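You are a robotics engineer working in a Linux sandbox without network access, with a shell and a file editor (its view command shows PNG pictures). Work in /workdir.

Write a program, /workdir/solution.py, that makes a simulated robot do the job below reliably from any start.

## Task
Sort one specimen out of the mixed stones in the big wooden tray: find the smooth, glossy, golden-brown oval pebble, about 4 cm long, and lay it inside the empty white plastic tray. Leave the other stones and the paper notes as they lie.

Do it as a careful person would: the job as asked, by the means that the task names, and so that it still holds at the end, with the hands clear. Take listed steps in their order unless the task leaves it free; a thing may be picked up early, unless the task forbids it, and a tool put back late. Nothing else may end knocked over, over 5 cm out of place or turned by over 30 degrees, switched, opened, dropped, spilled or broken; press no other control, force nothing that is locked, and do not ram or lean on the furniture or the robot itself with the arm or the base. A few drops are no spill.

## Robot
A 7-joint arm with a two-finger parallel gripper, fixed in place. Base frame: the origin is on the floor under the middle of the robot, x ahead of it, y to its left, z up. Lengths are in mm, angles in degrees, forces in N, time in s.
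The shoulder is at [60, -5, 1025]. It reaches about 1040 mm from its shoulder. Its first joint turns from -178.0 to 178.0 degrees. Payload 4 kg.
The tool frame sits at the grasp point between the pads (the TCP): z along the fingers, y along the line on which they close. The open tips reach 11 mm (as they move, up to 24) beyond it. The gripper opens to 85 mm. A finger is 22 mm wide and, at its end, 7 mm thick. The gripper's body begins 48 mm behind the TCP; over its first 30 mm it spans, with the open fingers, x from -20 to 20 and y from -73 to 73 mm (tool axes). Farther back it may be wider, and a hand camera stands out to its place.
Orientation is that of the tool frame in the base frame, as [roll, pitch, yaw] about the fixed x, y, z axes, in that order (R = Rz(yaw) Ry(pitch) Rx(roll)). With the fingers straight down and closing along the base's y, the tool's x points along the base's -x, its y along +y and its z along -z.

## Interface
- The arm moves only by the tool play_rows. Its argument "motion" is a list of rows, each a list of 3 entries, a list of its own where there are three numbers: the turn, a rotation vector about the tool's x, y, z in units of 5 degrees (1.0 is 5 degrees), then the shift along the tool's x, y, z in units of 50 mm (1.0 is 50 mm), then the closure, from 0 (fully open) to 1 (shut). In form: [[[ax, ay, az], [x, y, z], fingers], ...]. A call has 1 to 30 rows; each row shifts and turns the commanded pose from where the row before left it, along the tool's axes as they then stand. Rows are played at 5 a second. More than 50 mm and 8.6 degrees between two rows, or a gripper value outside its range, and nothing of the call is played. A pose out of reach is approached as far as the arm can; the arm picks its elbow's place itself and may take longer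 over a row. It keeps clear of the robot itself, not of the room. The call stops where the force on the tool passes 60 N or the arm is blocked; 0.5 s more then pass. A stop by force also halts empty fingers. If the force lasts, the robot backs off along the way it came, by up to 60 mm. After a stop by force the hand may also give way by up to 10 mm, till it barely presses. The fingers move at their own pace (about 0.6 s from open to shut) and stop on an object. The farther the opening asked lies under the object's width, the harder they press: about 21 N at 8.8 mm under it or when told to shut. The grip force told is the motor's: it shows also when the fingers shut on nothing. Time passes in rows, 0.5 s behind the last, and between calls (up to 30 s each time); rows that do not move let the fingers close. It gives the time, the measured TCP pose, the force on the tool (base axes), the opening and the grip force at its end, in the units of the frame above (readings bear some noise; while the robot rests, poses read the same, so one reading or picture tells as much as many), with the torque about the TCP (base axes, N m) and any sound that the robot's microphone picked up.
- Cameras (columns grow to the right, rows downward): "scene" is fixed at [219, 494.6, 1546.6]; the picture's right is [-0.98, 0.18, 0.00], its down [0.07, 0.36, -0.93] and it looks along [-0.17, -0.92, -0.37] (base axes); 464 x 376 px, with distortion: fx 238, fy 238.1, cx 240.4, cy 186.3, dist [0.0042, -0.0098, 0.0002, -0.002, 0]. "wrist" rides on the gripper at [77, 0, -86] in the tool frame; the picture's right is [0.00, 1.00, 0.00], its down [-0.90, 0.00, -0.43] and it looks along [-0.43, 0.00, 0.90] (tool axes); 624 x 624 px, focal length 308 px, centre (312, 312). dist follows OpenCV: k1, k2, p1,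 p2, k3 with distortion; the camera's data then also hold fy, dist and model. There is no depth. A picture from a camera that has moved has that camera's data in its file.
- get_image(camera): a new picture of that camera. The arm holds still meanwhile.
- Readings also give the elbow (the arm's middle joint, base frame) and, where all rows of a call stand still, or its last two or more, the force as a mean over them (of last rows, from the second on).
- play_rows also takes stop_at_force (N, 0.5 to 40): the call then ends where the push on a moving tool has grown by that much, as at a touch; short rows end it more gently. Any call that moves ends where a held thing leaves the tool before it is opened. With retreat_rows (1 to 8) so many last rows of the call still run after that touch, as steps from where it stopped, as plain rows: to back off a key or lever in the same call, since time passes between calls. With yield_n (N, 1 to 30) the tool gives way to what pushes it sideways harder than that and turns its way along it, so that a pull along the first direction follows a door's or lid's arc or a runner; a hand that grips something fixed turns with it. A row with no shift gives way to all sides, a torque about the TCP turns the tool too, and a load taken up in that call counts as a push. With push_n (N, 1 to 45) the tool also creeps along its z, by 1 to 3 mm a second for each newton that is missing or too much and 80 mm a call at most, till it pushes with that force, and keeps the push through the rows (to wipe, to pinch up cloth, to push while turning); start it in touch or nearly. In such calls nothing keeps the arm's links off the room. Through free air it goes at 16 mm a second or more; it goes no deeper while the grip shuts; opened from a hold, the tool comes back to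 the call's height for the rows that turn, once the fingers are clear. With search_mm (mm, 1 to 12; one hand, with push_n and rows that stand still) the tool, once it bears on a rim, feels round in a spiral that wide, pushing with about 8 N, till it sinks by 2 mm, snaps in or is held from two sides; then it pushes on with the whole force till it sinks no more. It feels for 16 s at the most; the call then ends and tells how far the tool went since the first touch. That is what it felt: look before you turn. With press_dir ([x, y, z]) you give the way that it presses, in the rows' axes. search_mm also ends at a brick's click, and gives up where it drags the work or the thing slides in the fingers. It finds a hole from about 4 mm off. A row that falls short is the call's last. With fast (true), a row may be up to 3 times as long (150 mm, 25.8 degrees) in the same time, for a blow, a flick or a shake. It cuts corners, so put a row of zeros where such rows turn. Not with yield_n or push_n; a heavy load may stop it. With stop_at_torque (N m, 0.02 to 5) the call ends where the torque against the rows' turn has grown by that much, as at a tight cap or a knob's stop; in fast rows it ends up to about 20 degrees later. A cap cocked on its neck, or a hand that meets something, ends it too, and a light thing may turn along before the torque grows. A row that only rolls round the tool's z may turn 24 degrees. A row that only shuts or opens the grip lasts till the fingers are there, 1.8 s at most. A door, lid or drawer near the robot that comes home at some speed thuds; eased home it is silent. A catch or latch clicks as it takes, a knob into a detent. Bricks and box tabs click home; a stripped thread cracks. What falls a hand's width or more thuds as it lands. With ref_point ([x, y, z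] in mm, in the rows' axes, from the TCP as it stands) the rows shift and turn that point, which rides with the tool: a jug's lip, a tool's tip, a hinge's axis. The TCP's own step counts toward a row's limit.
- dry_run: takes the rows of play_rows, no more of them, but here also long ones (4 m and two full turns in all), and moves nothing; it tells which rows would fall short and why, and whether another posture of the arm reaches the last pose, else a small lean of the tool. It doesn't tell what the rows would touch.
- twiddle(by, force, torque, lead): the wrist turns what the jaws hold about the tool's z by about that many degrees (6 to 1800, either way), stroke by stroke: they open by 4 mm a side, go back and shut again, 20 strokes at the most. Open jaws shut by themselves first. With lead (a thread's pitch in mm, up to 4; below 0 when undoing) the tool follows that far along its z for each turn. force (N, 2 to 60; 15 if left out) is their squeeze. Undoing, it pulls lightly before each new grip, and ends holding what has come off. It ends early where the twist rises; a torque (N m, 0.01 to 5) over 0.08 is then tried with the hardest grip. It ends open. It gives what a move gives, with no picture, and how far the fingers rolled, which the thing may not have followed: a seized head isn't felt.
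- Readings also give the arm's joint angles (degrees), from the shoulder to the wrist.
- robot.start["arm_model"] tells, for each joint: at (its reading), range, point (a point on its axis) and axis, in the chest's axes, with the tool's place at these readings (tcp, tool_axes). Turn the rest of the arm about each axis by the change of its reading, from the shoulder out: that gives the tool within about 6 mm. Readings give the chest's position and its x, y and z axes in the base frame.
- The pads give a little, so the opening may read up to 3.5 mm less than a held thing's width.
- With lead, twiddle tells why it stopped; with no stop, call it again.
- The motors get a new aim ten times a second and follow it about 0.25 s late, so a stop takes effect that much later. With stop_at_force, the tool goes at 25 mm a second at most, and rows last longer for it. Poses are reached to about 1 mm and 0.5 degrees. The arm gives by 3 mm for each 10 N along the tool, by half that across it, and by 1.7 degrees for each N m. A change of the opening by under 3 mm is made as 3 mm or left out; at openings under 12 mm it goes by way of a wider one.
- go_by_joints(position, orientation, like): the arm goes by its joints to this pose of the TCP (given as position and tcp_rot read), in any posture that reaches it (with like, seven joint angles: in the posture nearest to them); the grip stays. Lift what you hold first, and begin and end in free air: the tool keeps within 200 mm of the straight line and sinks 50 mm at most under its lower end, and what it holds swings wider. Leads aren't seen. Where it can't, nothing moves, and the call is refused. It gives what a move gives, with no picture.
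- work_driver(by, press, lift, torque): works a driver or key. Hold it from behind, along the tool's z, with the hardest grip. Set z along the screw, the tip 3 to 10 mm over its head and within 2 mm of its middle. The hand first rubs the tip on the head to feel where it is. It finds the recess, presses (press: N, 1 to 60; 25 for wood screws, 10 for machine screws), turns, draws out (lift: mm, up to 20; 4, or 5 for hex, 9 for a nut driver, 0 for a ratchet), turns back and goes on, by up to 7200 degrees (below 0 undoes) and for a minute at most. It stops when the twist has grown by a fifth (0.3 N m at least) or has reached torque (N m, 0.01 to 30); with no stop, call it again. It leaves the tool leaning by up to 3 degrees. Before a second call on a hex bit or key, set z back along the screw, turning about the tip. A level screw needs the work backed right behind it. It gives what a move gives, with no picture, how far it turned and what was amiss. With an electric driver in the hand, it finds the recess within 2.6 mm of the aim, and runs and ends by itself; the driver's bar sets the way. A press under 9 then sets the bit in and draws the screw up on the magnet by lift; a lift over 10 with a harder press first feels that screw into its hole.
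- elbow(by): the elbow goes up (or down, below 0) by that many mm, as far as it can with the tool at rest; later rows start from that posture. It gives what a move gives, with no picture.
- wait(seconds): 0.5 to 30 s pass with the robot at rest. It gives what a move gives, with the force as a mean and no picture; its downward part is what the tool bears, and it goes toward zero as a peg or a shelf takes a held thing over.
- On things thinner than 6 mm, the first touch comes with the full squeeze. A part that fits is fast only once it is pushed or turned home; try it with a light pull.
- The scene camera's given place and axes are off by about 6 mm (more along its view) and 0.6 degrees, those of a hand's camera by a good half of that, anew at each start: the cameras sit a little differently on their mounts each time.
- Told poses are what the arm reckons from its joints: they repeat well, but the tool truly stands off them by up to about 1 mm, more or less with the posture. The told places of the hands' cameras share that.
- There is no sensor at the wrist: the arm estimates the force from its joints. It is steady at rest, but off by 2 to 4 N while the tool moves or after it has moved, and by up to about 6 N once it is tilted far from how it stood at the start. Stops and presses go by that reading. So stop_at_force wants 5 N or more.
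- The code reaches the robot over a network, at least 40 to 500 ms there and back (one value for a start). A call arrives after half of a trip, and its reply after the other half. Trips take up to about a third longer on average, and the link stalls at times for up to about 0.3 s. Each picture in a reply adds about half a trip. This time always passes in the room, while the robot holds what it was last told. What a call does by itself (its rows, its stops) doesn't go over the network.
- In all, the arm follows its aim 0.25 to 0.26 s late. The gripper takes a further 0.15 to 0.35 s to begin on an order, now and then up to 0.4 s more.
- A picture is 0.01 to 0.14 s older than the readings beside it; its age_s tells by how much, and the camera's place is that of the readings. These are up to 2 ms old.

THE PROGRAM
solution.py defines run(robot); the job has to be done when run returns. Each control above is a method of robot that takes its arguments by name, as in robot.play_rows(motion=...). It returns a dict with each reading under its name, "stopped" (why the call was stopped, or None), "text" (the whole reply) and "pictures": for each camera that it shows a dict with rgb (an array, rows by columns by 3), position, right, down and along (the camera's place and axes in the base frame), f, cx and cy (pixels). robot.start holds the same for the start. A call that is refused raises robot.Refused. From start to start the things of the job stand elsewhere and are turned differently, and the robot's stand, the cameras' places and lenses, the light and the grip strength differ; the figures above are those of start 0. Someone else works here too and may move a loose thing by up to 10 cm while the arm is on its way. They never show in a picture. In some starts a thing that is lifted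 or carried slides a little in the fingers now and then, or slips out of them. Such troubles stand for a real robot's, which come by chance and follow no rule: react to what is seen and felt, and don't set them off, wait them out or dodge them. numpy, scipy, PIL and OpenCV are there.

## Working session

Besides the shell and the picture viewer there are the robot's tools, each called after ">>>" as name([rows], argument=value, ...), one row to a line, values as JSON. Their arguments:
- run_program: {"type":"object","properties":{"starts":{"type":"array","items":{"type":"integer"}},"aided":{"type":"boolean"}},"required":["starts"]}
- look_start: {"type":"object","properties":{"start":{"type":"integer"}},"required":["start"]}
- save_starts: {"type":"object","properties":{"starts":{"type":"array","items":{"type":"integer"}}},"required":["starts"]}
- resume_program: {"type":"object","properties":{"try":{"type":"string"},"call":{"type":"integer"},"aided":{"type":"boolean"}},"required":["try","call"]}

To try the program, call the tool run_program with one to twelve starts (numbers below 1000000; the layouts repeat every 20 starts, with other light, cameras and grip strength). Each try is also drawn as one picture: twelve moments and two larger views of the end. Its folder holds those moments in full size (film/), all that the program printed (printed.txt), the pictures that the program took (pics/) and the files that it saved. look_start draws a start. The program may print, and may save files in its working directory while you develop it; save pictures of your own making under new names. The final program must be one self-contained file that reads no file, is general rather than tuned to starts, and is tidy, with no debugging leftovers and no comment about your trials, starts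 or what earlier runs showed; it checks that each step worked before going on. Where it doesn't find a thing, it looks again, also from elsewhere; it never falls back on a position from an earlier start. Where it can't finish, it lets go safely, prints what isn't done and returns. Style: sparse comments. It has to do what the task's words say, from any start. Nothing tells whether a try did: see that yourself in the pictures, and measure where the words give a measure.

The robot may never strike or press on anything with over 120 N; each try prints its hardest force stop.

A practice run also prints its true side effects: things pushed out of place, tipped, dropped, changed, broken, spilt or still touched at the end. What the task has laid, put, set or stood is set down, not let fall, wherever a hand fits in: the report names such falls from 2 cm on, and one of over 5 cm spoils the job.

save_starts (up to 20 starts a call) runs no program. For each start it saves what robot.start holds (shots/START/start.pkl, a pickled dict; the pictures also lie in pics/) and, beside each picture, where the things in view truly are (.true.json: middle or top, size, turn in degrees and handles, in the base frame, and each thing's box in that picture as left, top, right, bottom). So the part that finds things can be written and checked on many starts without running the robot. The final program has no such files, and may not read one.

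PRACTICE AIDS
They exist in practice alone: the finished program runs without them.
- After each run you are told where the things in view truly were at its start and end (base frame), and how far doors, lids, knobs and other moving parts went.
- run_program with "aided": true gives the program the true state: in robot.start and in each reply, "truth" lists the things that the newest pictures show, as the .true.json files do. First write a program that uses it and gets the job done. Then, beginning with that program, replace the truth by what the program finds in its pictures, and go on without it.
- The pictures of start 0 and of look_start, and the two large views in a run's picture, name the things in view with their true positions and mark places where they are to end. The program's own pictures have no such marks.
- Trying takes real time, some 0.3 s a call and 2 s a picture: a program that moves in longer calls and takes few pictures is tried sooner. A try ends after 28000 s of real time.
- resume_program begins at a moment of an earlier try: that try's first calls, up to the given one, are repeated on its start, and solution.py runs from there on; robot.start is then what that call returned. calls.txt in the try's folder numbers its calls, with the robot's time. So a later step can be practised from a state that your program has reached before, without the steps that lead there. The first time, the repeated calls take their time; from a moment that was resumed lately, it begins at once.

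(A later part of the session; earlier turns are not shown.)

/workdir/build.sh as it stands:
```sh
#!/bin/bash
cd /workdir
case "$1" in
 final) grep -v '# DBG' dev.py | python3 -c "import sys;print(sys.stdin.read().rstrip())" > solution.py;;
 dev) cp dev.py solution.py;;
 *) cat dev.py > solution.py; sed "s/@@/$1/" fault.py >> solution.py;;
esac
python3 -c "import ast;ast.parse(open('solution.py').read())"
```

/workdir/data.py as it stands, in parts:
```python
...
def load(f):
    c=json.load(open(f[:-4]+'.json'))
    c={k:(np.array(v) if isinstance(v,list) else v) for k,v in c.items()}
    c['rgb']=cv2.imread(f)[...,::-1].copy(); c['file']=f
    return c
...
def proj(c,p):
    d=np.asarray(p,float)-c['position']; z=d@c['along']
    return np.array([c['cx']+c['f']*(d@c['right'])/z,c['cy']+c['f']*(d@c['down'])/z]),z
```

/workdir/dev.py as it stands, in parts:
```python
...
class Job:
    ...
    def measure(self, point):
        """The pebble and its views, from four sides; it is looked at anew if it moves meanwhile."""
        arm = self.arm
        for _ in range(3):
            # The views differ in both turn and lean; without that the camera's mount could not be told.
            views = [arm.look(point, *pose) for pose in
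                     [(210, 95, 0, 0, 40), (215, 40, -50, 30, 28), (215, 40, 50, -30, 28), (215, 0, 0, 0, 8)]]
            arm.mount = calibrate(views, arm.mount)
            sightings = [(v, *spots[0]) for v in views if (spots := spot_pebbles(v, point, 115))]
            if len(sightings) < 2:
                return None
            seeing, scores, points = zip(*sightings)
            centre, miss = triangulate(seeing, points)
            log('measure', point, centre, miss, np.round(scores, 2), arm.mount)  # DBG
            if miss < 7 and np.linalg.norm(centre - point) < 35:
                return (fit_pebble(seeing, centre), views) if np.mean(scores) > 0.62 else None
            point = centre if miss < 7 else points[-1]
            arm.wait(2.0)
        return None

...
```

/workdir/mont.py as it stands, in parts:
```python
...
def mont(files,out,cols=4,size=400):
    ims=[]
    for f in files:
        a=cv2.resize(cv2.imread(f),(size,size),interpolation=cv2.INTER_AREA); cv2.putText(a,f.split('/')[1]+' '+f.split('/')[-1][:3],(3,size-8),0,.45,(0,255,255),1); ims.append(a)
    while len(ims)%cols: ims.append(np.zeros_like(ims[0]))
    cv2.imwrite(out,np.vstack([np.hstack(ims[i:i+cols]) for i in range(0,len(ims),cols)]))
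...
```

View /workdir/runs/021_start5/film.png

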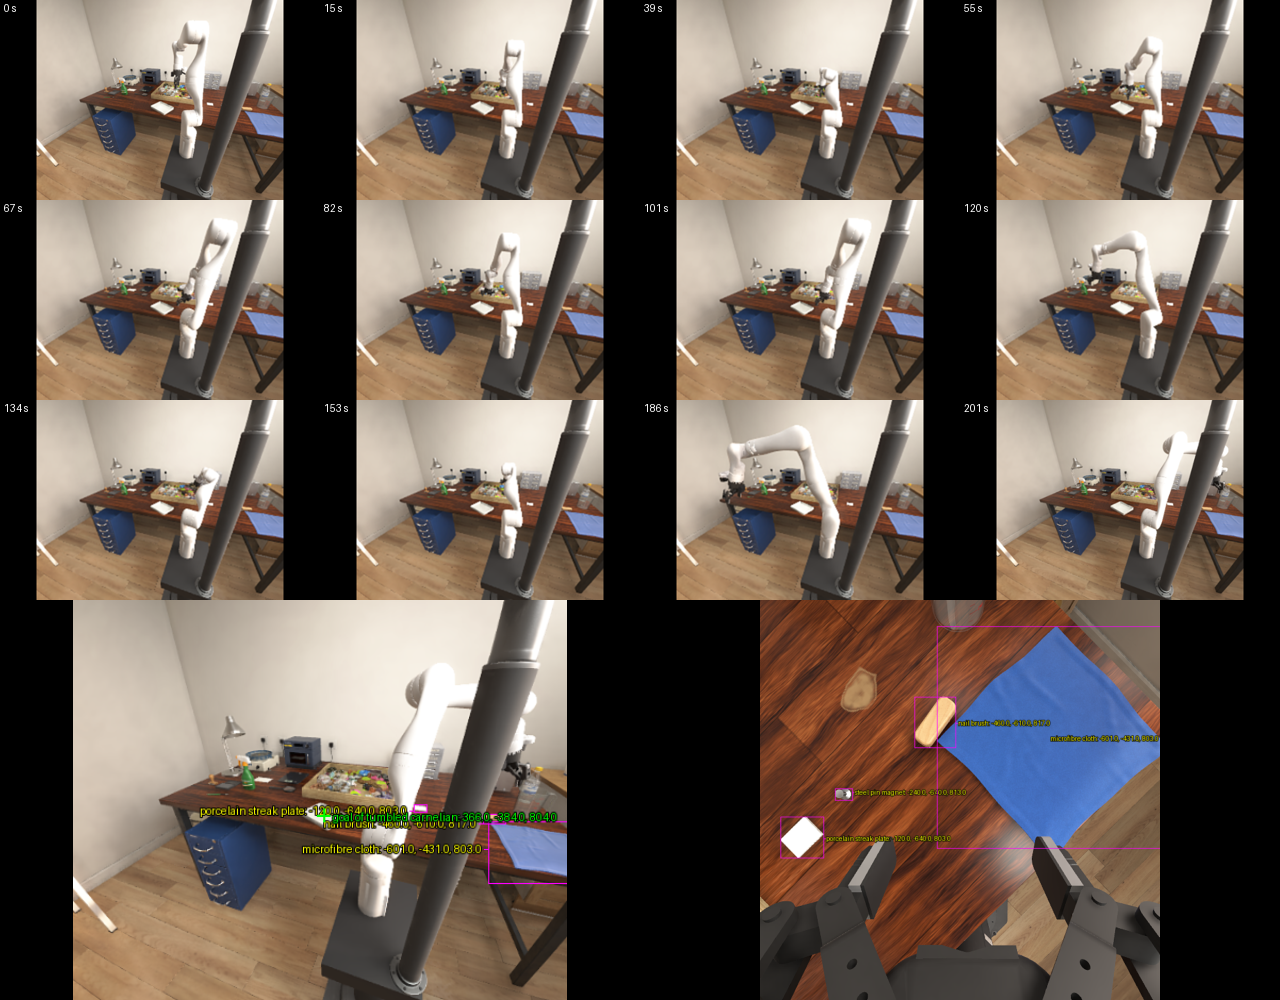

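```bash
cd /workdir && grep -H '^measure' runs/*/log.txt | python3 -c "
import sys,re,numpy as np
for l in sys.stdin:
    g=re.findall(r'\[(.*?)\]',l)
    sc=np.array(g[2].split(),float); c=np.array(g[1].split(),float)
    if sc.mean()<1.03 or len(sc)<4 or c[1]>-650: print(l.split('/')[1],c,sc)
"; python3 - <<'E'
import glob,data,cv2,numpy as np
ims=[]
for tgt in ([213.4,-965.7,835.6],[253.6,-357.1,811.5]):
  best=[]
  for f in sorted(glob.glob('runs/021_start5/pics/*wrist.png')):
    c=data.load(f);p,z=data.proj(c,tgt)
    if 0<z<300 and (p>80).all() and p[0]<544 and p[1]<400: best.append((z,f,p))
  for z,f,p in sorted(best,key=lambda t:t[0])[:3]:
    x,y=map(int,p);ims.append(cv2.resize(cv2.imread(f)[y-80:y+80,x-80:x+80],(320,320)))
while len(ims)%3: ims.append(ims[0]*0)
cv2.imwrite('v/m.png',np.vstack([np.hstack(ims[i:i+3]) for i in range(0,len(ims),3)]))
E
```

```text
009_start113 [ 278.7 -730.4  821.5] [1. 1. 1. 1.]
010_start114 [-324.3 -615.7  813.7] [0.9 0.9 0.9 0.9]
010_start116 [ 246.4 -556.6  823.2] [0.8 0.9 0.9 0.9]
010_start116 [ 246.4 -556.2  824. ] [0.7 0.9 0.9 0.9]
010_start116 [ 245.9 -556.1  822.9] [0.8 0.9 0.9 0.9]
010_start116 [ 246.2 -556.1  820.6] [0.7 0.8 0.8 0.9]
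010_start116 [ 245.9 -556.2  822.1] [0.7 0.9 0.9 0.9]
010_start117 [-121.1 -522.3  805.9] [0.7 0.8 0.8 0.8]
010_start117 [-119.2 -525.4  793.8] [0.8 0.8 0.8 0.8]
010_start117 [-119.4 -526.2  790.5] [0.8 0.8 0.8 0.7]
010_start117 [-120.2 -526.   790.9] [0.8 0.8 0.8 0.8]
010_start117 [-119.2 -523.8  807.8] [0.8 0.8 0.8 0.8]
010_start117 [-120.  -524.8  796.3] [0.8 0.8 0.8 0.8]
010_start118 [  96.8 -543.4  859.2] [0.9 0.9 0.9 0.9]
010_start118 [  94.8 -543.4  859.2] [0.9 1.  1.  0.9]
012_start120 [ 313.9 -287.4  817. ] [1.1 1.1 1.1]
012_start121 [ 388.9 -377.4  816. ] [1.  1.1 1.1 1. ]
012_start121 [ 389.2 -377.8  815.7] [1.  1.1 1.  1. ]
012_start121 [ 389.3 -377.9  814.7] [1.  1.1 1.  1. ]
012_start121 [ 390.5 -377.8  815.9] [1.  1.1 1.  1. ]
012_start121 [ 359.8 -279.7  821.8] [0.7 1.  0.9]
012_start133 [ 407.4 -530.5  816.4] [1.1 1.1 1.1 1.1]
012_start139 [ 108.4 -408.7  817. ] [1.2 1.2 1.2]
013_start121 [ 396.  -364.7  811.5] [1.  1.1 1.  1.1]
013_start122 [ 252.2 -432.7  811.5] [0.8 1.1 1.1 1.1]
013_start126 [ 158.  -554.8  816.2] [1.1 1.1 1.1 1. ]
019_start300001 [ 303.2 -351.2  818.6] [1.2 1.2 1.2 1.2]
021_start19 [   3.7 -296.5  812.9] [1.1 1.1 1.1 1.1]
021_start5 [ 253.6 -357.1  811.5] [0.6 0.6]
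021_start5 [ 213.4 -965.7  835.6] [0.7 0.6 0.8]
```

View /workdir/v/m.png

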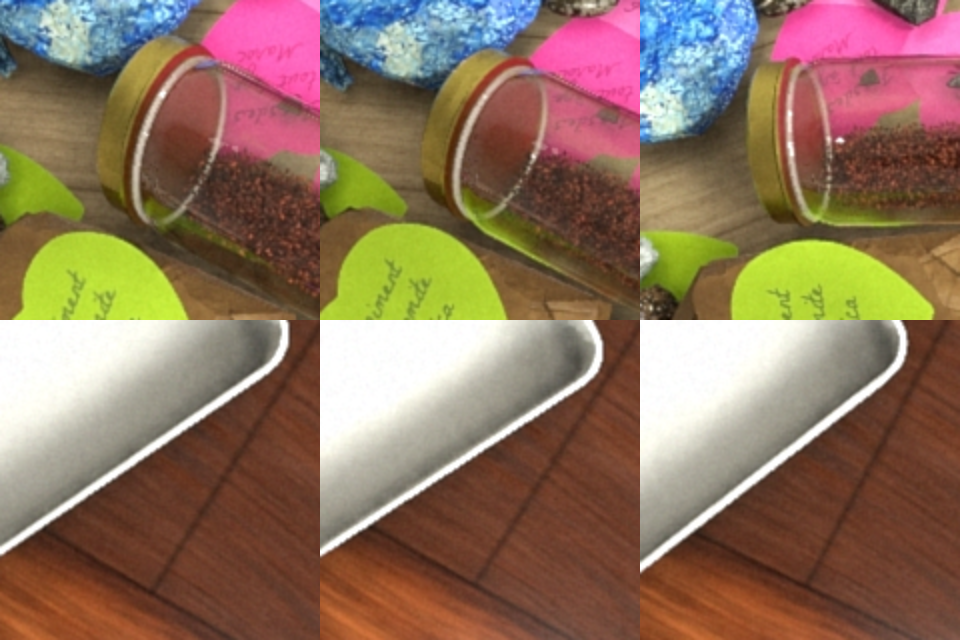

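```bash
cd /workdir && sed -i 's/np.mean(scores) > 0.62/np.mean(scores) > 0.73/' dev.py && grep -n "0.73" dev.py && ./build.sh "shift 100 35"
```

```text
636:                return (fit_pebble(seeing, centre), views) if np.mean(scores) > 0.73 else None
```

>>> run_program(starts=[18,1], aided=true)

```text
start 18: the program ran to its end; ended at 88 s after 52 calls; force stops 0; side effects: none; picture: runs/022_start18/film.png
truly, at the start (base frame, mm): tumbled carnelian middle [231.0, -674.0, 820.0], turned -180.0 degrees; wash tray top [57.0, -399.0, 804.0], turned -166.0 degrees; white plastic tray middle [57.0, -399.0, 812.0], turned -166.0 degrees; big amethyst cluster middle [77.0, -562.0, 829.0], turned -180.0 degrees; small bismuth bar middle [149.0, -553.0, 812.0], turned 180.0 degrees; bismuth crystal middle [156.0, -572.0, 816.0], turned 180.0 degrees; green bismuth note middle [170.0, -574.0, 808.0], its own corners [[193.0, -551.0, 809.0], [151.0, -546.0, 808.0], [143.0, -598.0, 808.0], [197.0, -596.0, 808.0]], 100% lying open; peach stilbite on basalt middle [232.0, -569.0, 820.0], turned 180.0 degrees; long dark amethyst middle [109.0, -605.0, 824.0], turned 180.0 degrees; green stilbite note middle [234.0, -562.0, 808.0], its own corners [[264.0, -541.0, 808.0], [206.0, -539.0, 808.0], [216.0, -591.0, 808.0], [255.0, -588.0, 808.0]], 100% lying open; pale amethyst middle [59.0, -609.0, 829.0], turned 180.0 degrees; alabaster slab middle [170.0, -609.0, 814.0], turned 180.0 degrees; pink amethyst note middle [78.0, -601.0, 808.0], its own corners [[101.0, -576.0, 808.0], [52.0, -583.0, 808.0], [57.0, -622.0, 808.0], [99.0, -627.0, 808.0]], 100% lying open; green magnesite note middle [181.0, -623.0, 808.0], its own corners [[202.0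, -594.0, 809.0], [156.0, -600.0, 808.0], [148.0, -640.0, 808.0], [207.0, -650.0, 808.0]], 100% lying open; white magnesite slab middle [174.0, -633.0, 815.0], turned 180.0 degrees; red agate geode middle [305.0, -565.0, 819.0], turned 180.0 degrees
truly, at the end (base frame, mm): tumbled carnelian middle [55.0, -398.0, 815.0], turned -180.0 degrees; wash tray top [57.0, -399.0, 804.0], turned -166.0 degrees; white plastic tray middle [57.0, -399.0, 812.0], turned -166.0 degrees; big amethyst cluster middle [77.0, -562.0, 829.0], turned -180.0 degrees; small bismuth bar middle [149.0, -553.0, 812.0], turned 180.0 degrees; pale amethyst middle [59.0, -609.0, 829.0], turned 180.0 degrees; bismuth crystal middle [156.0, -572.0, 816.0], turned 180.0 degrees; long dark amethyst middle [109.0, -605.0, 824.0], turned 180.0 degrees; pink amethyst note middle [78.0, -601.0, 808.0], its own corners [[101.0, -576.0, 808.0], [52.0, -583.0, 808.0], [57.0, -622.0, 808.0], [99.0, -627.0, 808.0]], 100% lying open; green bismuth note middle [170.0, -574.0, 808.0], its own corners [[193.0, -551.0, 809.0], [151.0, -546.0, 808.0], [143.0, -598.0, 808.0], [197.0, -596.0, 808.0]], 100% lying open; small dark amethyst middle [50.0, -633.0, 818.0], turned 180.0 degrees; peach stilbite on basalt middle [232.0, -569.0, 820.0], turned 180.0 degrees; alabaster slab middle [170.0, -609.0, 814.0], turned 180.0 degrees; green stilbite note middle [234.0, -562.0, 808.0], its own corners [[264.0, -541.0, 808.0], [206.0, -539.0, 808.0], [216.0, -591.0, 808.0], [255.0, -588.0, 808.0]], 100% lying open; green magnesite note middle [181.0, -623.0, 808.0], its own corners [[202.0, -594.0, 809.0], [156.0, -600.0, 808.0], [148.0, -640.0, 808.0], [207.0, -650.0, 808.0]], 100% lying open; white magnesite slab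 middle [174.0, -633.0, 815.0], turned 180.0 degrees
The pebble lies in the white tray.

start 1: the program ran to its end; ended at 106 s after 52 calls; force stops 0; side effects: none; picture: runs/022_start1/film.png
truly, at the start (base frame, mm): tumbled carnelian middle [281.0, -724.0, 820.0], turned -180.0 degrees; wash tray top [301.0, -347.0, 804.0], turned -165.0 degrees; porcelain streak plate middle [-70.0, -640.0, 803.0], turned 180.0 degrees; steel pin magnet middle [-190.0, -640.0, 813.0], turned 180.0 degrees; big amethyst cluster middle [127.0, -612.0, 829.0], turned -180.0 degrees
truly, at the end (base frame, mm): tumbled carnelian middle [301.0, -349.0, 815.0], turned 180.0 degrees; wash tray top [301.0, -347.0, 804.0], turned -165.0 degrees; white plastic tray middle [301.0, -347.0, 812.0], turned -165.0 degrees; peach stilbite on basalt middle [282.0, -619.0, 820.0], turned 180.0 degrees; green stilbite note middle [284.0, -612.0, 808.0], its own corners [[314.0, -591.0, 808.0], [256.0, -589.0, 808.0], [266.0, -641.0, 808.0], [305.0, -638.0, 808.0]], 100% lying open; red agate geode middle [355.0, -615.0, 819.0], turned 180.0 degrees; green bismuth note middle [220.0, -624.0, 808.0], its own corners [[243.0, -601.0, 809.0], [201.0, -596.0, 808.0], [193.0, -648.0, 808.0], [247.0, -646.0, 808.0]], 100% lying open; bismuth crystal middle [206.0, -622.0, 816.0], turned 180.0 degrees; narrow geode half middle [382.0, -626.0, 817.0], turned 180.0 degrees; big amethyst cluster middle [127.0, -612.0, 829.0], turned -180.0 degrees; dark blue dyed geode half middle [449.0, -612.0, 817.0], turned 180.0 degrees; alabaster slab middle [220.0, -659.0, 814.0], turned 180.0 degrees; blue agate slice middle [315.0, -665.0, 811.0], turned 180.0 degrees;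 long dark amethyst middle [159.0, -655.0, 824.0], turned 180.0 degrees; pink geodes note middle [453.0, -626.0, 808.0], its own corners [[476.0, -596.0, 808.0], [427.0, -604.0, 808.0], [426.0, -647.0, 808.0], [476.0, -655.0, 808.0]], 100% lying open; wide pink geode half middle [381.0, -672.0, 822.0], turned 180.0 degrees
The pebble lies in the white tray.
```

```bash
cd /workdir && ./build.sh final && awk 'length>120{print FILENAME": "FNR}' solution.py; grep -n "DBG\|log(\|open(\|truth\|FAULT\|\.info" solution.py; (python3 -m pyflakes solution.py 2>&1 | head); grep -n '#' solution.py; wc -l solution.py; sed -n '/def unwind/,/^# The job/p' solution.py; md5sum solution.py
```

```text
python3.13: No module named pyflakes
35:# Geometry
85:# Cameras
182:# Finding things
360:# Planning the grasp
409:        # The white tray is too plain for stereo, so its shape is filled in.
467:        # Each hand is lowered along its fingers until the tips are just clear of the ground under the pebble.
487:# The arm
579:# The job
621:            # The views differ in both turn and lean; without that the camera's mount could not be told.
797 solution.py
    def unwind(self):
        """Turns an arm whose upper or lower part has rolled over back to its plain posture, high over the bench."""
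        if np.abs(self.state["joint angles"])[[2, 4]].max() < 100:
            return
        angle = polar(self.position)[1]
        high = from_polar(520, angle, BENCH + 320)
        self.rise(CARRY_LEVEL)
        self.move(high, tool_rot(angle, 0.0))
        with contextlib.suppress(self.robot.Refused):
            self.state = self.robot.go_by_joints(position=high.tolist(), orientation=[180.0, 0.0, angle],
                                                 like=[angle, 30.0, 0.0, 55.0, 0.0, 95.0, 0.0])

    def fingers(self, gap):
        self.closure = float(np.clip(1 - gap / OPEN, 0, 1))
        self.state = self.robot.play_rows(motion=[[[0, 0, 0], [0, 0, 0], self.closure]])

    def wait(self, seconds):
        self.state = self.robot.wait(seconds=seconds)

    def picture(self):
        pic = self.robot.get_image(camera="wrist")["pictures"]["wrist"]
        return View(pic, self.state["finger_gap"], self.mount)

    def look(self, point, height, back, aside=0.0, turn=0.0, lean=CAMERA_DOWN_LEAN):
        """A picture from `height` over `point`, `back` nearer to the robot, slanted as far as the arm needs."""
        angle, slant = polar(point)[1], 0
        for _ in range(24):
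            rot = tool_rot(angle + turn, min(lean + slant, 52))
            inward = back + height * np.tan(np.radians(slant))
            position = point + height * UP - inward * heading(angle) + aside * heading(angle + 90) - rot @ CAMERA
            if wrist_distance(position, rot) > WRIST_REACH - 10:
                slant += 2
            elif is_cramped(position, rot) or (position - SHOULDER) @ heading(angle) < 250:
                slant -= 2
            else:
                break
        self.unwind()
        self.rise(min(position[2], CARRY_LEVEL - 15))
        self.move(position, rot)
        return self.picture()


# The job
e861f1fe28502ccaab2d5ee99bed2258  solution.py
```

>>> run_program(starts=[628318,141421,271820,577214,161803,414206,732059,236077,449492,645755])

```text
start 628318: the program ran to its end; ended at 57 s after 34 calls; force stops 0; side effects: none; picture: runs/023_start628318/film.png
truly, at the start (base frame, mm): tumbled carnelian middle [231.0, -674.0, 820.0], turned -180.0 degrees; wash tray top [57.0, -399.0, 804.0], turned -166.0 degrees; white plastic tray middle [57.0, -399.0, 812.0], turned -166.0 degrees; big amethyst cluster middle [77.0, -562.0, 829.0], turned -180.0 degrees; porcelain streak plate middle [-120.0, -590.0, 803.0], turned 180.0 degrees; pale amethyst middle [59.0, -609.0, 829.0], turned 180.0 degrees; long dark amethyst middle [109.0, -605.0, 824.0], turned 180.0 degrees; bismuth crystal middle [156.0, -572.0, 816.0], turned 180.0 degrees; steel pin magnet middle [-240.0, -590.0, 813.0], turned 180.0 degrees; green bismuth note middle [170.0, -574.0, 808.0], its own corners [[193.0, -551.0, 809.0], [151.0, -546.0, 808.0], [143.0, -598.0, 808.0], [197.0, -596.0, 808.0]], 100% lying open; grey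 and purple jasper middle [71.0, -669.0, 822.0], turned 180.0 degrees; alabaster slab middle [170.0, -609.0, 814.0], turned 180.0 degrees; peach stilbite on basalt middle [232.0, -569.0, 820.0], turned 180.0 degrees; green magnesite note middle [181.0, -623.0, 808.0], its own corners [[202.0, -594.0, 809.0], [156.0, -600.0, 808.0], [148.0, -640.0, 808.0], [207.0, -650.0, 808.0]], 100% lying open; white magnesite slab middle [174.0, -633.0, 815.0], turned 180.0 degrees; green stilbite note middle [234.0, -562.0, 808.0], its own corners [[264.0, -541.0, 808.0], [206.0, -539.0, 808.0], [216.0, -591.0, 808.0], [255.0, -588.0, 808.0]], 100% lying open
truly, at the end (base frame, mm): tumbled carnelian middle [58.0, -405.0, 815.0], turned 179.0 degrees; wash tray top [57.0, -399.0, 804.0], turned -166.0 degrees; white plastic tray middle [57.0, -399.0, 812.0], turned -166.0 degrees; big amethyst cluster middle [77.0, -562.0, 829.0], turned -180.0 degrees; small bismuth bar middle [149.0, -553.0, 812.0], turned 180.0 degrees; pale amethyst middle [59.0, -609.0, 829.0], turned 180.0 degrees; bismuth crystal middle [156.0, -572.0, 816.0], turned 180.0 degrees; long dark amethyst middle [109.0, -605.0, 824.0], turned 180.0 degrees; green bismuth note middle [170.0, -574.0, 808.0], its own corners [[193.0, -551.0, 809.0], [151.0, -546.0, 808.0], [143.0, -598.0, 808.0], [197.0, -596.0, 808.0]], 100% lying open; peach stilbite on basalt middle [232.0, -569.0, 820.0], turned 180.0 degrees; alabaster slab middle [170.0, -609.0, 814.0], turned 180.0 degrees; green stilbite note middle [234.0, -562.0, 808.0], its own corners [[264.0, -541.0, 808.0], [206.0, -539.0, 808.0], [216.0, -591.0, 808.0], [255.0, -588.0, 808.0]], 100% lying open; green magnesite note middle [181.0, -623.0, 808.0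], its own corners [[202.0, -594.0, 809.0], [156.0, -600.0, 808.0], [148.0, -640.0, 808.0], [207.0, -650.0, 808.0]], 100% lying open; white magnesite slab middle [174.0, -633.0, 815.0], turned 180.0 degrees; porcelain streak plate middle [-120.0, -590.0, 803.0], turned 180.0 degrees; grey and purple jasper middle [71.0, -669.0, 822.0], turned 180.0 degrees
The pebble lies in the white tray.

start 141421: the program ran to its end; ended at 55 s after 34 calls; force stops 0; side effects: none; picture: runs/023_start141421/film.png
truly, at the start (base frame, mm): tumbled carnelian middle [281.0, -723.0, 820.0], turned -180.0 degrees; wash tray top [301.0, -347.0, 804.0], turned -165.0 degrees; white plastic tray middle [301.0, -347.0, 812.0], turned -165.0 degrees; dark blue dyed geode half middle [449.0, -611.0, 817.0], turned 180.0 degrees; pink geodes note middle [453.0, -625.0, 808.0], its own corners [[476.0, -596.0, 808.0], [427.0, -604.0, 808.0], [427.0, -647.0, 808.0], [476.0, -655.0, 808.0]], 100% lying open; teal dyed geode half middle [472.0, -637.0, 817.0], turned -180.0 degrees; round desert rose middle [560.0, -605.0, 827.0], turned -180.0 degrees; wide pink geode half middle [381.0, -672.0, 822.0], turned 180.0 degrees
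truly, at the end (base frame, mm): tumbled carnelian middle [302.0, -349.0, 815.0], turned 180.0 degrees; wash tray top [301.0, -347.0, 804.0], turned -165.0 degrees; white plastic tray middle [301.0, -347.0, 812.0], turned -165.0 degrees; big amethyst cluster middle [127.0, -612.0, 829.0], turned -180.0 degrees; long dark amethyst middle [159.0, -655.0, 824.0], turned -180.0 degrees; wide pink geode half middle [381.0, -672.0, 822.0], turned 180.0 degrees; white magnesite slab middle [225.0, -683.0, 815.0], turned 180.0 degrees; pale amethyst middle [109.0, -659.0, 829.0], turned 180.0 degrees; green agate note middle [316.0, -689.0, 810.0], its own corners [[334.0, -658.0, 808.0], [292.0, -666.0, 808.0], [278.0, -703.0, 808.0], [341.0, -711.0, 819.0]], 100% lying open
The pebble lies in the white tray.

start 271820: the program ran to its end; ended at 64 s after 34 calls; force stops 0; side effects: none; picture: runs/023_start271820/film.png
truly, at the start (base frame, mm): tumbled carnelian middle [331.0, -724.0, 820.0], turned -180.0 degrees; wash tray top [353.0, -362.0, 804.0], turned -57.0 degrees; white plastic tray middle [353.0, -362.0, 812.0], turned -57.0 degrees; big amethyst cluster middle [177.0, -612.0, 829.0], turned -180.0 degrees; bismuth crystal middle [256.0, -622.0, 816.0], turned 180.0 degrees; green bismuth note middle [270.0, -624.0, 808.0], its own corners [[293.0, -601.0, 809.0], [251.0, -596.0, 808.0], [243.0, -648.0, 808.0], [297.0, -646.0, 808.0]], 100% lying open; peach stilbite on basalt middle [332.0, -619.0, 820.0], turned 180.0 degrees; green stilbite note middle [334.0, -612.0, 808.0], its own corners [[364.0, -591.0, 808.0], [306.0, -589.0, 808.0], [316.0, -641.0, 808.0], [355.0, -638.0, 808.0]], 100% lying open; long dark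 amethyst middle [209.0, -655.0, 824.0], turned 180.0 degrees; pale amethyst middle [159.0, -659.0, 829.0], turned 180.0 degrees; alabaster slab middle [270.0, -659.0, 814.0], turned 180.0 degrees; red agate geode middle [405.0, -615.0, 819.0], turned 180.0 degrees; green magnesite note middle [281.0, -673.0, 808.0], its own corners [[302.0, -644.0, 809.0], [256.0, -650.0, 808.0], [248.0, -690.0, 808.0], [307.0, -700.0, 808.0]], 100% lying open; white magnesite slab middle [274.0, -683.0, 815.0], turned 180.0 degrees; narrow geode half middle [432.0, -626.0, 817.0], turned 180.0 degrees; blue agate slice middle [365.0, -665.0, 811.0], turned 180.0 degrees
truly, at the end (base frame, mm): tumbled carnelian middle [353.0, -363.0, 815.0], turned -180.0 degrees; wash tray top [353.0, -362.0, 804.0], turned -57.0 degrees; white plastic tray middle [353.0, -362.0, 812.0], turned -57.0 degrees; bismuth crystal middle [256.0, -622.0, 816.0], turned 180.0 degrees; green bismuth note middle [270.0, -624.0, 808.0], its own corners [[293.0, -601.0, 809.0], [251.0, -596.0, 808.0], [243.0, -648.0, 808.0], [297.0, -646.0, 808.0]], 100% lying open; big amethyst cluster middle [177.0, -612.0, 829.0], turned -180.0 degrees; alabaster slab middle [270.0, -659.0, 814.0], turned 180.0 degrees; long dark amethyst middle [209.0, -655.0, 824.0], turned 180.0 degrees; green magnesite note middle [281.0, -673.0, 808.0], its own corners [[302.0, -644.0, 809.0], [256.0, -650.0, 808.0], [248.0, -690.0, 808.0], [307.0, -700.0, 808.0]], 100% lying open; wide pink geode half middle [431.0, -672.0, 822.0], turned 180.0 degrees; white magnesite slab middle [274.0, -683.0, 815.0], turned 180.0 degrees; pale amethyst middle [159.0, -659.0, 829.0], turned 180.0 degrees; green agate note middle [366.0, -689.0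, 810.0], its own corners [[383.0, -658.0, 808.0], [342.0, -666.0, 808.0], [327.0, -703.0, 808.0], [391.0, -711.0, 819.0]], 100% lying open
The pebble lies in the white tray.

start 577214: the program ran to its end; ended at 51 s after 34 calls; force stops 0; side effects: none; picture: runs/023_start577214/film.png
truly, at the start (base frame, mm): tumbled carnelian middle [331.0, -774.0, 820.0], turned -180.0 degrees; wash tray top [411.0, -443.0, 804.0], turned 155.0 degrees; porcelain streak plate middle [-20.0, -690.0, 803.0], turned 180.0 degrees; big amethyst cluster middle [177.0, -662.0, 829.0], turned -180.0 degrees; steel pin magnet middle [-140.0, -690.0, 813.0], turned 180.0 degrees; pale amethyst middle [159.0, -709.0, 829.0], turned 180.0 degrees
truly, at the end (base frame, mm): tumbled carnelian middle [410.0, -442.0, 815.0], turned 168.0 degrees; wash tray top [411.0, -443.0, 804.0], turned 155.0 degrees; white plastic tray middle [411.0, -443.0, 812.0], turned 155.0 degrees; peach stilbite on basalt middle [332.0, -669.0, 820.0], turned 180.0 degrees; green stilbite note middle [334.0, -662.0, 808.0], its own corners [[364.0, -641.0, 808.0], [306.0, -639.0, 808.0], [316.0, -691.0, 808.0], [355.0, -688.0, 808.0]], 100% lying open; red agate geode middle [405.0, -665.0, 819.0], turned 180.0 degrees; green bismuth note middle [270.0, -674.0, 808.0], its own corners [[293.0, -651.0, 809.0], [251.0, -646.0, 808.0], [243.0, -698.0, 808.0], [297.0, -696.0, 808.0]], 100% lying open; bismuth crystal middle [256.0, -672.0, 816.0], turned 180.0 degrees; narrow geode half middle [432.0, -676.0, 817.0], turned 180.0 degrees; dark blue dyed geode half middle [499.0, -662.0, 817.0], turned 180.0 degrees; big amethyst cluster middle [177.0, -662.0, 829.0], turned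 -180.0 degrees; pink geodes note middle [503.0, -676.0, 808.0], its own corners [[526.0, -646.0, 808.0], [477.0, -654.0, 808.0], [476.0, -697.0, 808.0], [526.0, -705.0, 808.0]], 100% lying open; alabaster slab middle [270.0, -709.0, 814.0], turned 180.0 degrees; blue agate slice middle [365.0, -715.0, 811.0], turned 179.0 degrees; small grey geode half middle [469.0, -704.0, 816.0], turned 180.0 degrees; wide pink geode half middle [431.0, -722.0, 822.0], turned 180.0 degrees
The pebble lies in the white tray.

start 161803: the program ran to its end; ended at 67 s after 34 calls; force stops 0; side effects: none; picture: runs/023_start161803/film.png
truly, at the start (base frame, mm): tumbled carnelian middle [231.0, -724.0, 820.0], turned -180.0 degrees; wash tray top [100.0, -395.0, 804.0], turned 113.0 degrees; white plastic tray middle [100.0, -395.0, 812.0], turned 113.0 degrees; porcelain streak plate middle [-120.0, -640.0, 803.0], turned 180.0 degrees; steel pin magnet middle [-240.0, -640.0, 813.0], turned 180.0 degrees; big amethyst cluster middle [77.0, -612.0, 829.0], turned -180.0 degrees
truly, at the end (base frame, mm): tumbled carnelian middle [98.0, -398.0, 815.0], turned 174.0 degrees; wash tray top [100.0, -395.0, 804.0], turned 113.0 degrees; white plastic tray middle [100.0, -395.0, 812.0], turned 113.0 degrees; big amethyst cluster middle [77.0, -612.0, 829.0], turned -180.0 degrees; bismuth crystal middle [156.0, -622.0, 816.0], turned 180.0 degrees; green bismuth note middle [170.0, -624.0, 808.0], its own corners [[193.0, -601.0, 809.0], [151.0, -596.0, 808.0], [143.0, -648.0, 808.0], [197.0, -646.0, 808.0]], 100% lying open; long dark amethyst middle [109.0, -655.0, 824.0], turned 180.0 degrees; pale amethyst middle [59.0, -659.0, 829.0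], turned 180.0 degrees; peach stilbite on basalt middle [232.0, -619.0, 820.0], turned 180.0 degrees; green stilbite note middle [234.0, -612.0, 808.0], its own corners [[264.0, -591.0, 808.0], [206.0, -589.0, 808.0], [216.0, -641.0, 808.0], [255.0, -638.0, 808.0]], 100% lying open; alabaster slab middle [170.0, -659.0, 814.0], turned 180.0 degrees; small dark amethyst middle [50.0, -683.0, 818.0], turned 180.0 degrees; green magnesite note middle [181.0, -673.0, 808.0], its own corners [[202.0, -644.0, 809.0], [156.0, -650.0, 808.0], [148.0, -690.0, 808.0], [207.0, -700.0, 808.0]], 100% lying open; red agate geode middle [305.0, -615.0, 819.0], turned 180.0 degrees; white magnesite slab middle [174.0, -683.0, 815.0], turned 180.0 degrees; blue agate slice middle [265.0, -665.0, 811.0], turned 180.0 degrees
The pebble lies in the white tray.

start 414206: the program ran to its end; ended at 55 s after 34 calls; force stops 0; side effects: none; picture: runs/023_start414206/film.png
truly, at the start (base frame, mm): tumbled carnelian middle [281.0, -774.0, 820.0], turned -180.0 degrees; wash tray top [208.0, -472.0, 804.0], turned -85.0 degrees; white plastic tray middle [208.0, -472.0, 812.0], turned -85.0 degrees; big amethyst cluster middle [127.0, -662.0, 829.0], turned -180.0 degrees; bismuth crystal middle [206.0, -672.0, 816.0], turned 180.0 degrees; peach stilbite on basalt middle [282.0, -669.0, 820.0], turned 180.0 degrees; green bismuth note middle [220.0, -674.0, 808.0], its own corners [[243.0, -651.0, 809.0], [201.0, -646.0, 808.0], [193.0, -698.0, 808.0], [247.0, -696.0, 808.0]], 100% lying open; green stilbite note middle [284.0, -662.0, 808.0], its own corners [[314.0, -641.0, 808.0], [256.0, -639.0, 808.0], [266.0, -691.0, 808.0], [305.0, -688.0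, 808.0]], 100% lying open; red agate geode middle [355.0, -665.0, 819.0], turned 180.0 degrees; long dark amethyst middle [159.0, -705.0, 824.0], turned 180.0 degrees; alabaster slab middle [220.0, -709.0, 814.0], turned 180.0 degrees; pale amethyst middle [109.0, -709.0, 829.0], turned 180.0 degrees; narrow geode half middle [382.0, -676.0, 817.0], turned 180.0 degrees; green magnesite note middle [231.0, -723.0, 808.0], its own corners [[252.0, -694.0, 809.0], [206.0, -700.0, 808.0], [198.0, -740.0, 808.0], [257.0, -750.0, 808.0]], 100% lying open; white magnesite slab middle [224.0, -733.0, 815.0], turned 180.0 degrees; blue agate slice middle [315.0, -715.0, 811.0], turned 180.0 degrees
truly, at the end (base frame, mm): tumbled carnelian middle [202.0, -469.0, 815.0], turned 175.0 degrees; wash tray top [208.0, -472.0, 804.0], turned -85.0 degrees; white plastic tray middle [208.0, -472.0, 812.0], turned -85.0 degrees; big amethyst cluster middle [127.0, -662.0, 829.0], turned -180.0 degrees; bismuth crystal middle [206.0, -672.0, 816.0], turned 180.0 degrees; green bismuth note middle [220.0, -674.0, 808.0], its own corners [[243.0, -651.0, 809.0], [201.0, -646.0, 808.0], [193.0, -698.0, 808.0], [247.0, -696.0, 808.0]], 100% lying open; peach stilbite on basalt middle [282.0, -669.0, 820.0], turned 180.0 degrees; green stilbite note middle [284.0, -662.0, 808.0], its own corners [[314.0, -641.0, 808.0], [256.0, -639.0, 808.0], [266.0, -691.0, 808.0], [305.0, -688.0, 808.0]], 100% lying open; long dark amethyst middle [159.0, -705.0, 824.0], turned 180.0 degrees; pale amethyst middle [109.0, -709.0, 829.0], turned 180.0 degrees; alabaster slab middle [220.0, -709.0, 814.0], turned 180.0 degrees; red agate geode middle [355.0, -665.0, 819.0], turned 180.0 degrees;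 green magnesite note middle [231.0, -723.0, 808.0], its own corners [[252.0, -694.0, 809.0], [206.0, -700.0, 808.0], [198.0, -740.0, 808.0], [257.0, -750.0, 808.0]], 100% lying open; white magnesite slab middle [224.0, -733.0, 815.0], turned 180.0 degrees; narrow geode half middle [382.0, -676.0, 817.0], turned 180.0 degrees; small dark amethyst middle [100.0, -733.0, 818.0], turned 180.0 degrees
The pebble lies in the white tray.

start 732059: the program ran to its end; ended at 57 s after 34 calls; force stops 0; side effects: none; picture: runs/023_start732059/film.png
truly, at the start (base frame, mm): tumbled carnelian middle [281.0, -724.0, 820.0], turned -180.0 degrees; wash tray top [60.0, -350.0, 804.0], turned 166.0 degrees; white plastic tray middle [60.0, -350.0, 812.0], turned 166.0 degrees; steel pin magnet middle [-190.0, -640.0, 813.0], turned 180.0 degrees; porcelain streak plate middle [-70.0, -640.0, 803.0], turned 180.0 degrees
truly, at the end (base frame, mm): tumbled carnelian middle [60.0, -352.0, 815.0], turned -140.0 degrees; wash tray top [60.0, -350.0, 804.0], turned 166.0 degrees; white plastic tray middle [60.0, -350.0, 812.0], turned 166.0 degrees; big amethyst cluster middle [127.0, -612.0, 829.0], turned -180.0 degrees; pale amethyst middle [109.0, -659.0, 829.0], turned 180.0 degrees; bismuth crystal middle [206.0, -622.0, 816.0], turned 180.0 degrees; pink amethyst note middle [128.0, -651.0, 808.0], its own corners [[151.0, -626.0, 808.0], [102.0, -633.0, 808.0], [107.0, -672.0, 808.0], [149.0, -677.0, 808.0]], 100% lying open; long dark amethyst middle [159.0, -655.0, 824.0], turned 180.0 degrees; green bismuth note middle [220.0, -624.0, 808.0], its own corners [[243.0, -601.0, 809.0], [201.0, -596.0, 808.0], [193.0, -648.0,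 808.0], [247.0, -646.0, 808.0]], 100% lying open; porcelain streak plate middle [-70.0, -640.0, 803.0], turned 180.0 degrees; small dark amethyst middle [100.0, -683.0, 818.0], turned 180.0 degrees; peach stilbite on basalt middle [282.0, -619.0, 820.0], turned 180.0 degrees; alabaster slab middle [220.0, -659.0, 814.0], turned 180.0 degrees; green stilbite note middle [284.0, -612.0, 808.0], its own corners [[314.0, -591.0, 808.0], [256.0, -589.0, 808.0], [266.0, -641.0, 808.0], [305.0, -638.0, 808.0]], 100% lying open; green magnesite note middle [231.0, -673.0, 808.0], its own corners [[252.0, -644.0, 809.0], [206.0, -650.0, 808.0], [198.0, -690.0, 808.0], [257.0, -700.0, 808.0]], 100% lying open; grey and purple jasper middle [121.0, -719.0, 822.0], turned 180.0 degrees
The pebble lies in the white tray.

start 236077: the program ran to its end; ended at 51 s after 34 calls; force stops 0; side effects: none; picture: runs/023_start236077/film.png
truly, at the start (base frame, mm): tumbled carnelian middle [331.0, -773.0, 820.0], turned -180.0 degrees; wash tray top [472.0, -436.0, 804.0], turned -88.0 degrees
truly, at the end (base frame, mm): tumbled carnelian middle [470.0, -437.0, 815.0], turned 179.0 degrees; wash tray top [472.0, -436.0, 804.0], turned -88.0 degrees; white plastic tray middle [472.0, -436.0, 812.0], turned -88.0 degrees; red agate geode middle [405.0, -665.0, 819.0], turned 180.0 degrees; peach stilbite on basalt middle [332.0, -668.0, 820.0], turned -180.0 degrees; green stilbite note middle [334.0, -662.0, 808.0], its own corners [[364.0, -640.0, 808.0], [306.0, -639.0, 808.0], [317.0, -691.0, 808.0], [355.0, -688.0, 808.0]], 100% lying open; narrow geode half middle [432.0, -676.0, 817.0], turned 180.0 degrees; dark blue dyed geode half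 middle [499.0, -661.0, 817.0], turned 180.0 degrees; green bismuth note middle [270.0, -674.0, 808.0], its own corners [[293.0, -651.0, 809.0], [251.0, -646.0, 808.0], [243.0, -698.0, 808.0], [298.0, -696.0, 808.0]], 100% lying open; bismuth crystal middle [256.0, -672.0, 816.0], turned 180.0 degrees; pink geodes note middle [503.0, -675.0, 808.0], its own corners [[526.0, -646.0, 808.0], [477.0, -654.0, 808.0], [477.0, -697.0, 808.0], [526.0, -705.0, 808.0]], 100% lying open; teal dyed geode half middle [522.0, -687.0, 817.0], turned -180.0 degrees; small grey geode half middle [469.0, -704.0, 816.0], turned -180.0 degrees; wide pink geode half middle [431.0, -722.0, 822.0], turned 180.0 degrees; blue agate slice middle [365.0, -715.0, 811.0], turned 179.0 degrees; big amethyst cluster middle [177.0, -662.0, 829.0], turned -180.0 degrees
The pebble lies in the white tray.

start 449492: the program ran to its end; ended at 69 s after 34 calls; force stops 0; side effects: none; picture: runs/023_start449492/film.png
truly, at the start (base frame, mm): tumbled carnelian middle [231.0, -774.0, 820.0], turned -180.0 degrees; wash tray top [1.0, -450.0, 804.0], turned -90.0 degrees; dark blue dyed geode half middle [399.0, -662.0, 817.0], turned 180.0 degrees; red agate geode middle [305.0, -665.0, 819.0], turned 180.0 degrees; narrow geode half middle [332.0, -676.0, 817.0], turned 180.0 degrees; peach stilbite on basalt middle [232.0, -669.0, 820.0], turned 180.0 degrees; white plastic tray middle [1.0, -450.0, 812.0], turned -90.0 degrees; green stilbite note middle [234.0, -662.0, 808.0], its own corners [[264.0, -641.0, 808.0], [206.0, -639.0, 808.0], [216.0, -691.0, 808.0], [255.0, -688.0, 808.0]], 100% lying open; pink geodes note middle [403.0, -676.0, 808.0], its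 own corners [[426.0, -646.0, 808.0], [377.0, -654.0, 808.0], [376.0, -697.0, 808.0], [426.0, -705.0, 808.0]], 100% lying open; round desert rose middle [510.0, -655.0, 827.0], turned -180.0 degrees; teal dyed geode half middle [422.0, -687.0, 817.0], turned 180.0 degrees
truly, at the end (base frame, mm): tumbled carnelian middle [6.0, -451.0, 815.0], turned 177.0 degrees; wash tray top [1.0, -450.0, 804.0], turned -90.0 degrees; white plastic tray middle [1.0, -450.0, 812.0], turned -90.0 degrees; big amethyst cluster middle [77.0, -662.0, 829.0], turned -180.0 degrees; pale amethyst middle [59.0, -709.0, 829.0], turned 180.0 degrees; bismuth crystal middle [156.0, -672.0, 816.0], turned 180.0 degrees; long dark amethyst middle [109.0, -705.0, 824.0], turned 180.0 degrees; green bismuth note middle [170.0, -674.0, 808.0], its own corners [[193.0, -651.0, 809.0], [151.0, -646.0, 808.0], [143.0, -698.0, 808.0], [197.0, -696.0, 808.0]], 100% lying open; porcelain streak plate middle [-120.0, -690.0, 803.0], turned 180.0 degrees; small dark amethyst middle [50.0, -733.0, 818.0], turned 180.0 degrees; peach stilbite on basalt middle [232.0, -669.0, 820.0], turned 180.0 degrees; alabaster slab middle [170.0, -709.0, 814.0], turned 180.0 degrees; green stilbite note middle [234.0, -662.0, 808.0], its own corners [[264.0, -641.0, 808.0], [206.0, -639.0, 808.0], [216.0, -691.0, 808.0], [255.0, -688.0, 808.0]], 100% lying open; green magnesite note middle [181.0, -723.0, 808.0], its own corners [[202.0, -694.0, 809.0], [156.0, -700.0, 808.0], [148.0, -740.0, 808.0], [207.0, -750.0, 808.0]], 100% lying open; grey and purple jasper middle [71.0, -769.0, 822.0], turned 180.0 degrees; white magnesite slab middle [174.0, -733.0, 815.0], turned 180.0 degrees
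The pebble lies in the white tray.

start 645755: the program ran to its end; ended at 52 s after 34 calls; force stops 0; side effects: none; picture: runs/023_start645755/film.png
truly, at the start (base frame, mm): tumbled carnelian middle [231.0, -774.0, 820.0], turned -180.0 degrees; wash tray top [146.0, -496.0, 804.0], turned -14.0 degrees; white plastic tray middle [146.0, -496.0, 812.0], turned -14.0 degrees; big amethyst cluster middle [77.0, -662.0, 829.0], turned -180.0 degrees; small bismuth bar middle [149.0, -653.0, 812.0], turned 180.0 degrees; pale amethyst middle [59.0, -709.0, 829.0], turned 180.0 degrees; bismuth crystal middle [156.0, -672.0, 816.0], turned 180.0 degrees; long dark amethyst middle [109.0, -705.0, 824.0], turned 180.0 degrees; green bismuth note middle [170.0, -674.0, 808.0], its own corners [[193.0, -651.0, 809.0], [151.0, -646.0, 808.0], [143.0, -698.0, 808.0], [197.0, -696.0, 808.0]], 100% lying open; porcelain streak plate middle [-120.0, -690.0, 803.0], turned 180.0 degrees; alabaster slab middle [170.0, -709.0, 814.0], turned 180.0 degrees; peach stilbite on basalt middle [232.0, -669.0, 820.0], turned 180.0 degrees; green stilbite note middle [234.0, -662.0, 808.0], its own corners [[264.0, -641.0, 808.0], [206.0, -639.0, 808.0], [216.0, -691.0, 808.0], [255.0, -688.0, 808.0]], 100% lying open; green magnesite note middle [181.0, -723.0, 808.0], its own corners [[202.0, -694.0, 809.0], [156.0, -700.0, 808.0], [148.0, -740.0, 808.0], [207.0, -750.0, 808.0]], 100% lying open; grey and purple jasper middle [71.0, -769.0, 822.0], turned 180.0 degrees; white magnesite slab middle [174.0, -733.0, 815.0], turned 180.0 degrees
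truly, at the end (base frame, mm): tumbled carnelian middle [147.0, -494.0, 815.0], turned 179.0 degrees; wash tray top [146.0, -496.0, 804.0], turned -14.0 degrees; white plastic tray middle [146.0, -496.0, 812.0], turned -14.0 degrees; small bismuth bar middle [149.0, -653.0, 812.0], turned 180.0 degrees; big amethyst cluster middle [77.0, -662.0, 829.0], turned -180.0 degrees; bismuth crystal middle [156.0, -672.0, 816.0], turned 180.0 degrees; green bismuth note middle [170.0, -674.0, 808.0], its own corners [[193.0, -651.0, 809.0], [151.0, -646.0, 808.0], [143.0, -698.0, 808.0], [197.0, -696.0, 808.0]], 100% lying open; peach stilbite on basalt middle [232.0, -669.0, 820.0], turned 180.0 degrees; green stilbite note middle [234.0, -662.0, 808.0], its own corners [[264.0, -641.0, 808.0], [206.0, -639.0, 808.0], [216.0, -691.0, 808.0], [255.0, -688.0, 808.0]], 100% lying open; long dark amethyst middle [109.0, -705.0, 824.0], turned 180.0 degrees; pale amethyst middle [59.0, -709.0, 829.0], turned 180.0 degrees; alabaster slab middle [170.0, -709.0, 814.0], turned 180.0 degrees; red agate geode middle [305.0, -665.0, 819.0], turned 180.0 degrees; green magnesite note middle [181.0, -723.0, 808.0], its own corners [[202.0, -694.0, 809.0], [156.0, -700.0, 808.0], [148.0, -740.0, 808.0], [207.0, -750.0, 808.0]], 100% lying open; white magnesite slab middle [174.0, -733.0, 815.0], turned 180.0 degrees; narrow geode half middle [332.0, -676.0, 817.0], turned 180.0 degrees
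The pebble lies in the white tray.
```

```bash
cd /workdir && python3 - <<'E'
import glob,mont,data,numpy as np
ds=sorted(glob.glob('runs/023_*'))
mont.mont([sorted(glob.glob(d+'/pics/*wrist.png'))[-1] for d in ds],'v/m.png',cols=5,size=280)
fs=sorted(glob.glob('runs/023_start732059/pics/*wrist.png'))
for f in fs[-4:-1]:
    r=data.load(f)['right'];print(f[-14:],round(np.degrees(np.arctan2(r[1],r[0])),1))
E
md5sum solution.py runs/023_start732059/solution.py
```

```text
/021_wrist.png -170.1
/030_wrist.png -130.3
/032_wrist.png -129.9
e861f1fe28502ccaab2d5ee99bed2258  solution.py
e861f1fe28502ccaab2d5ee99bed2258  runs/023_start732059/solution.py
```

View /workdir/v/m.png

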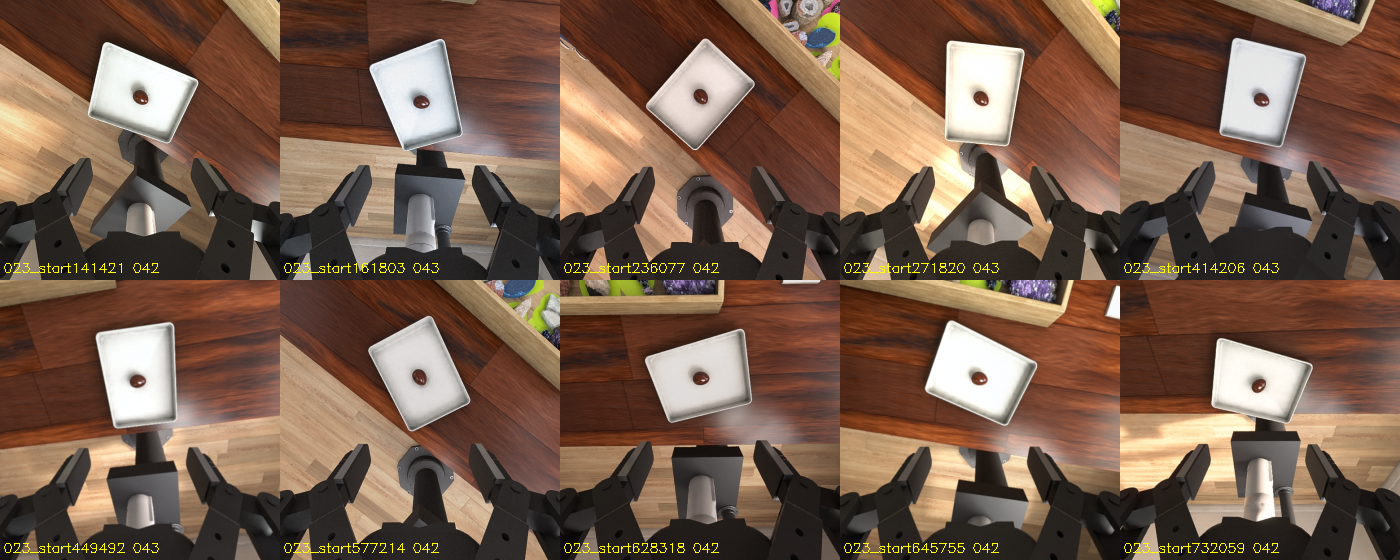

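```bash
cd /workdir && md5sum solution.py && wc -l solution.py && python3 -c "import ast;ast.parse(open('solution.py').read());print('ok')" && grep -nE "open\(|truth|pickle|DBG|imwrite|\.save\(" solution.py; echo done
```

```text
e861f1fe28502ccaab2d5ee99bed2258  solution.py
797 solution.py
ok
done
```

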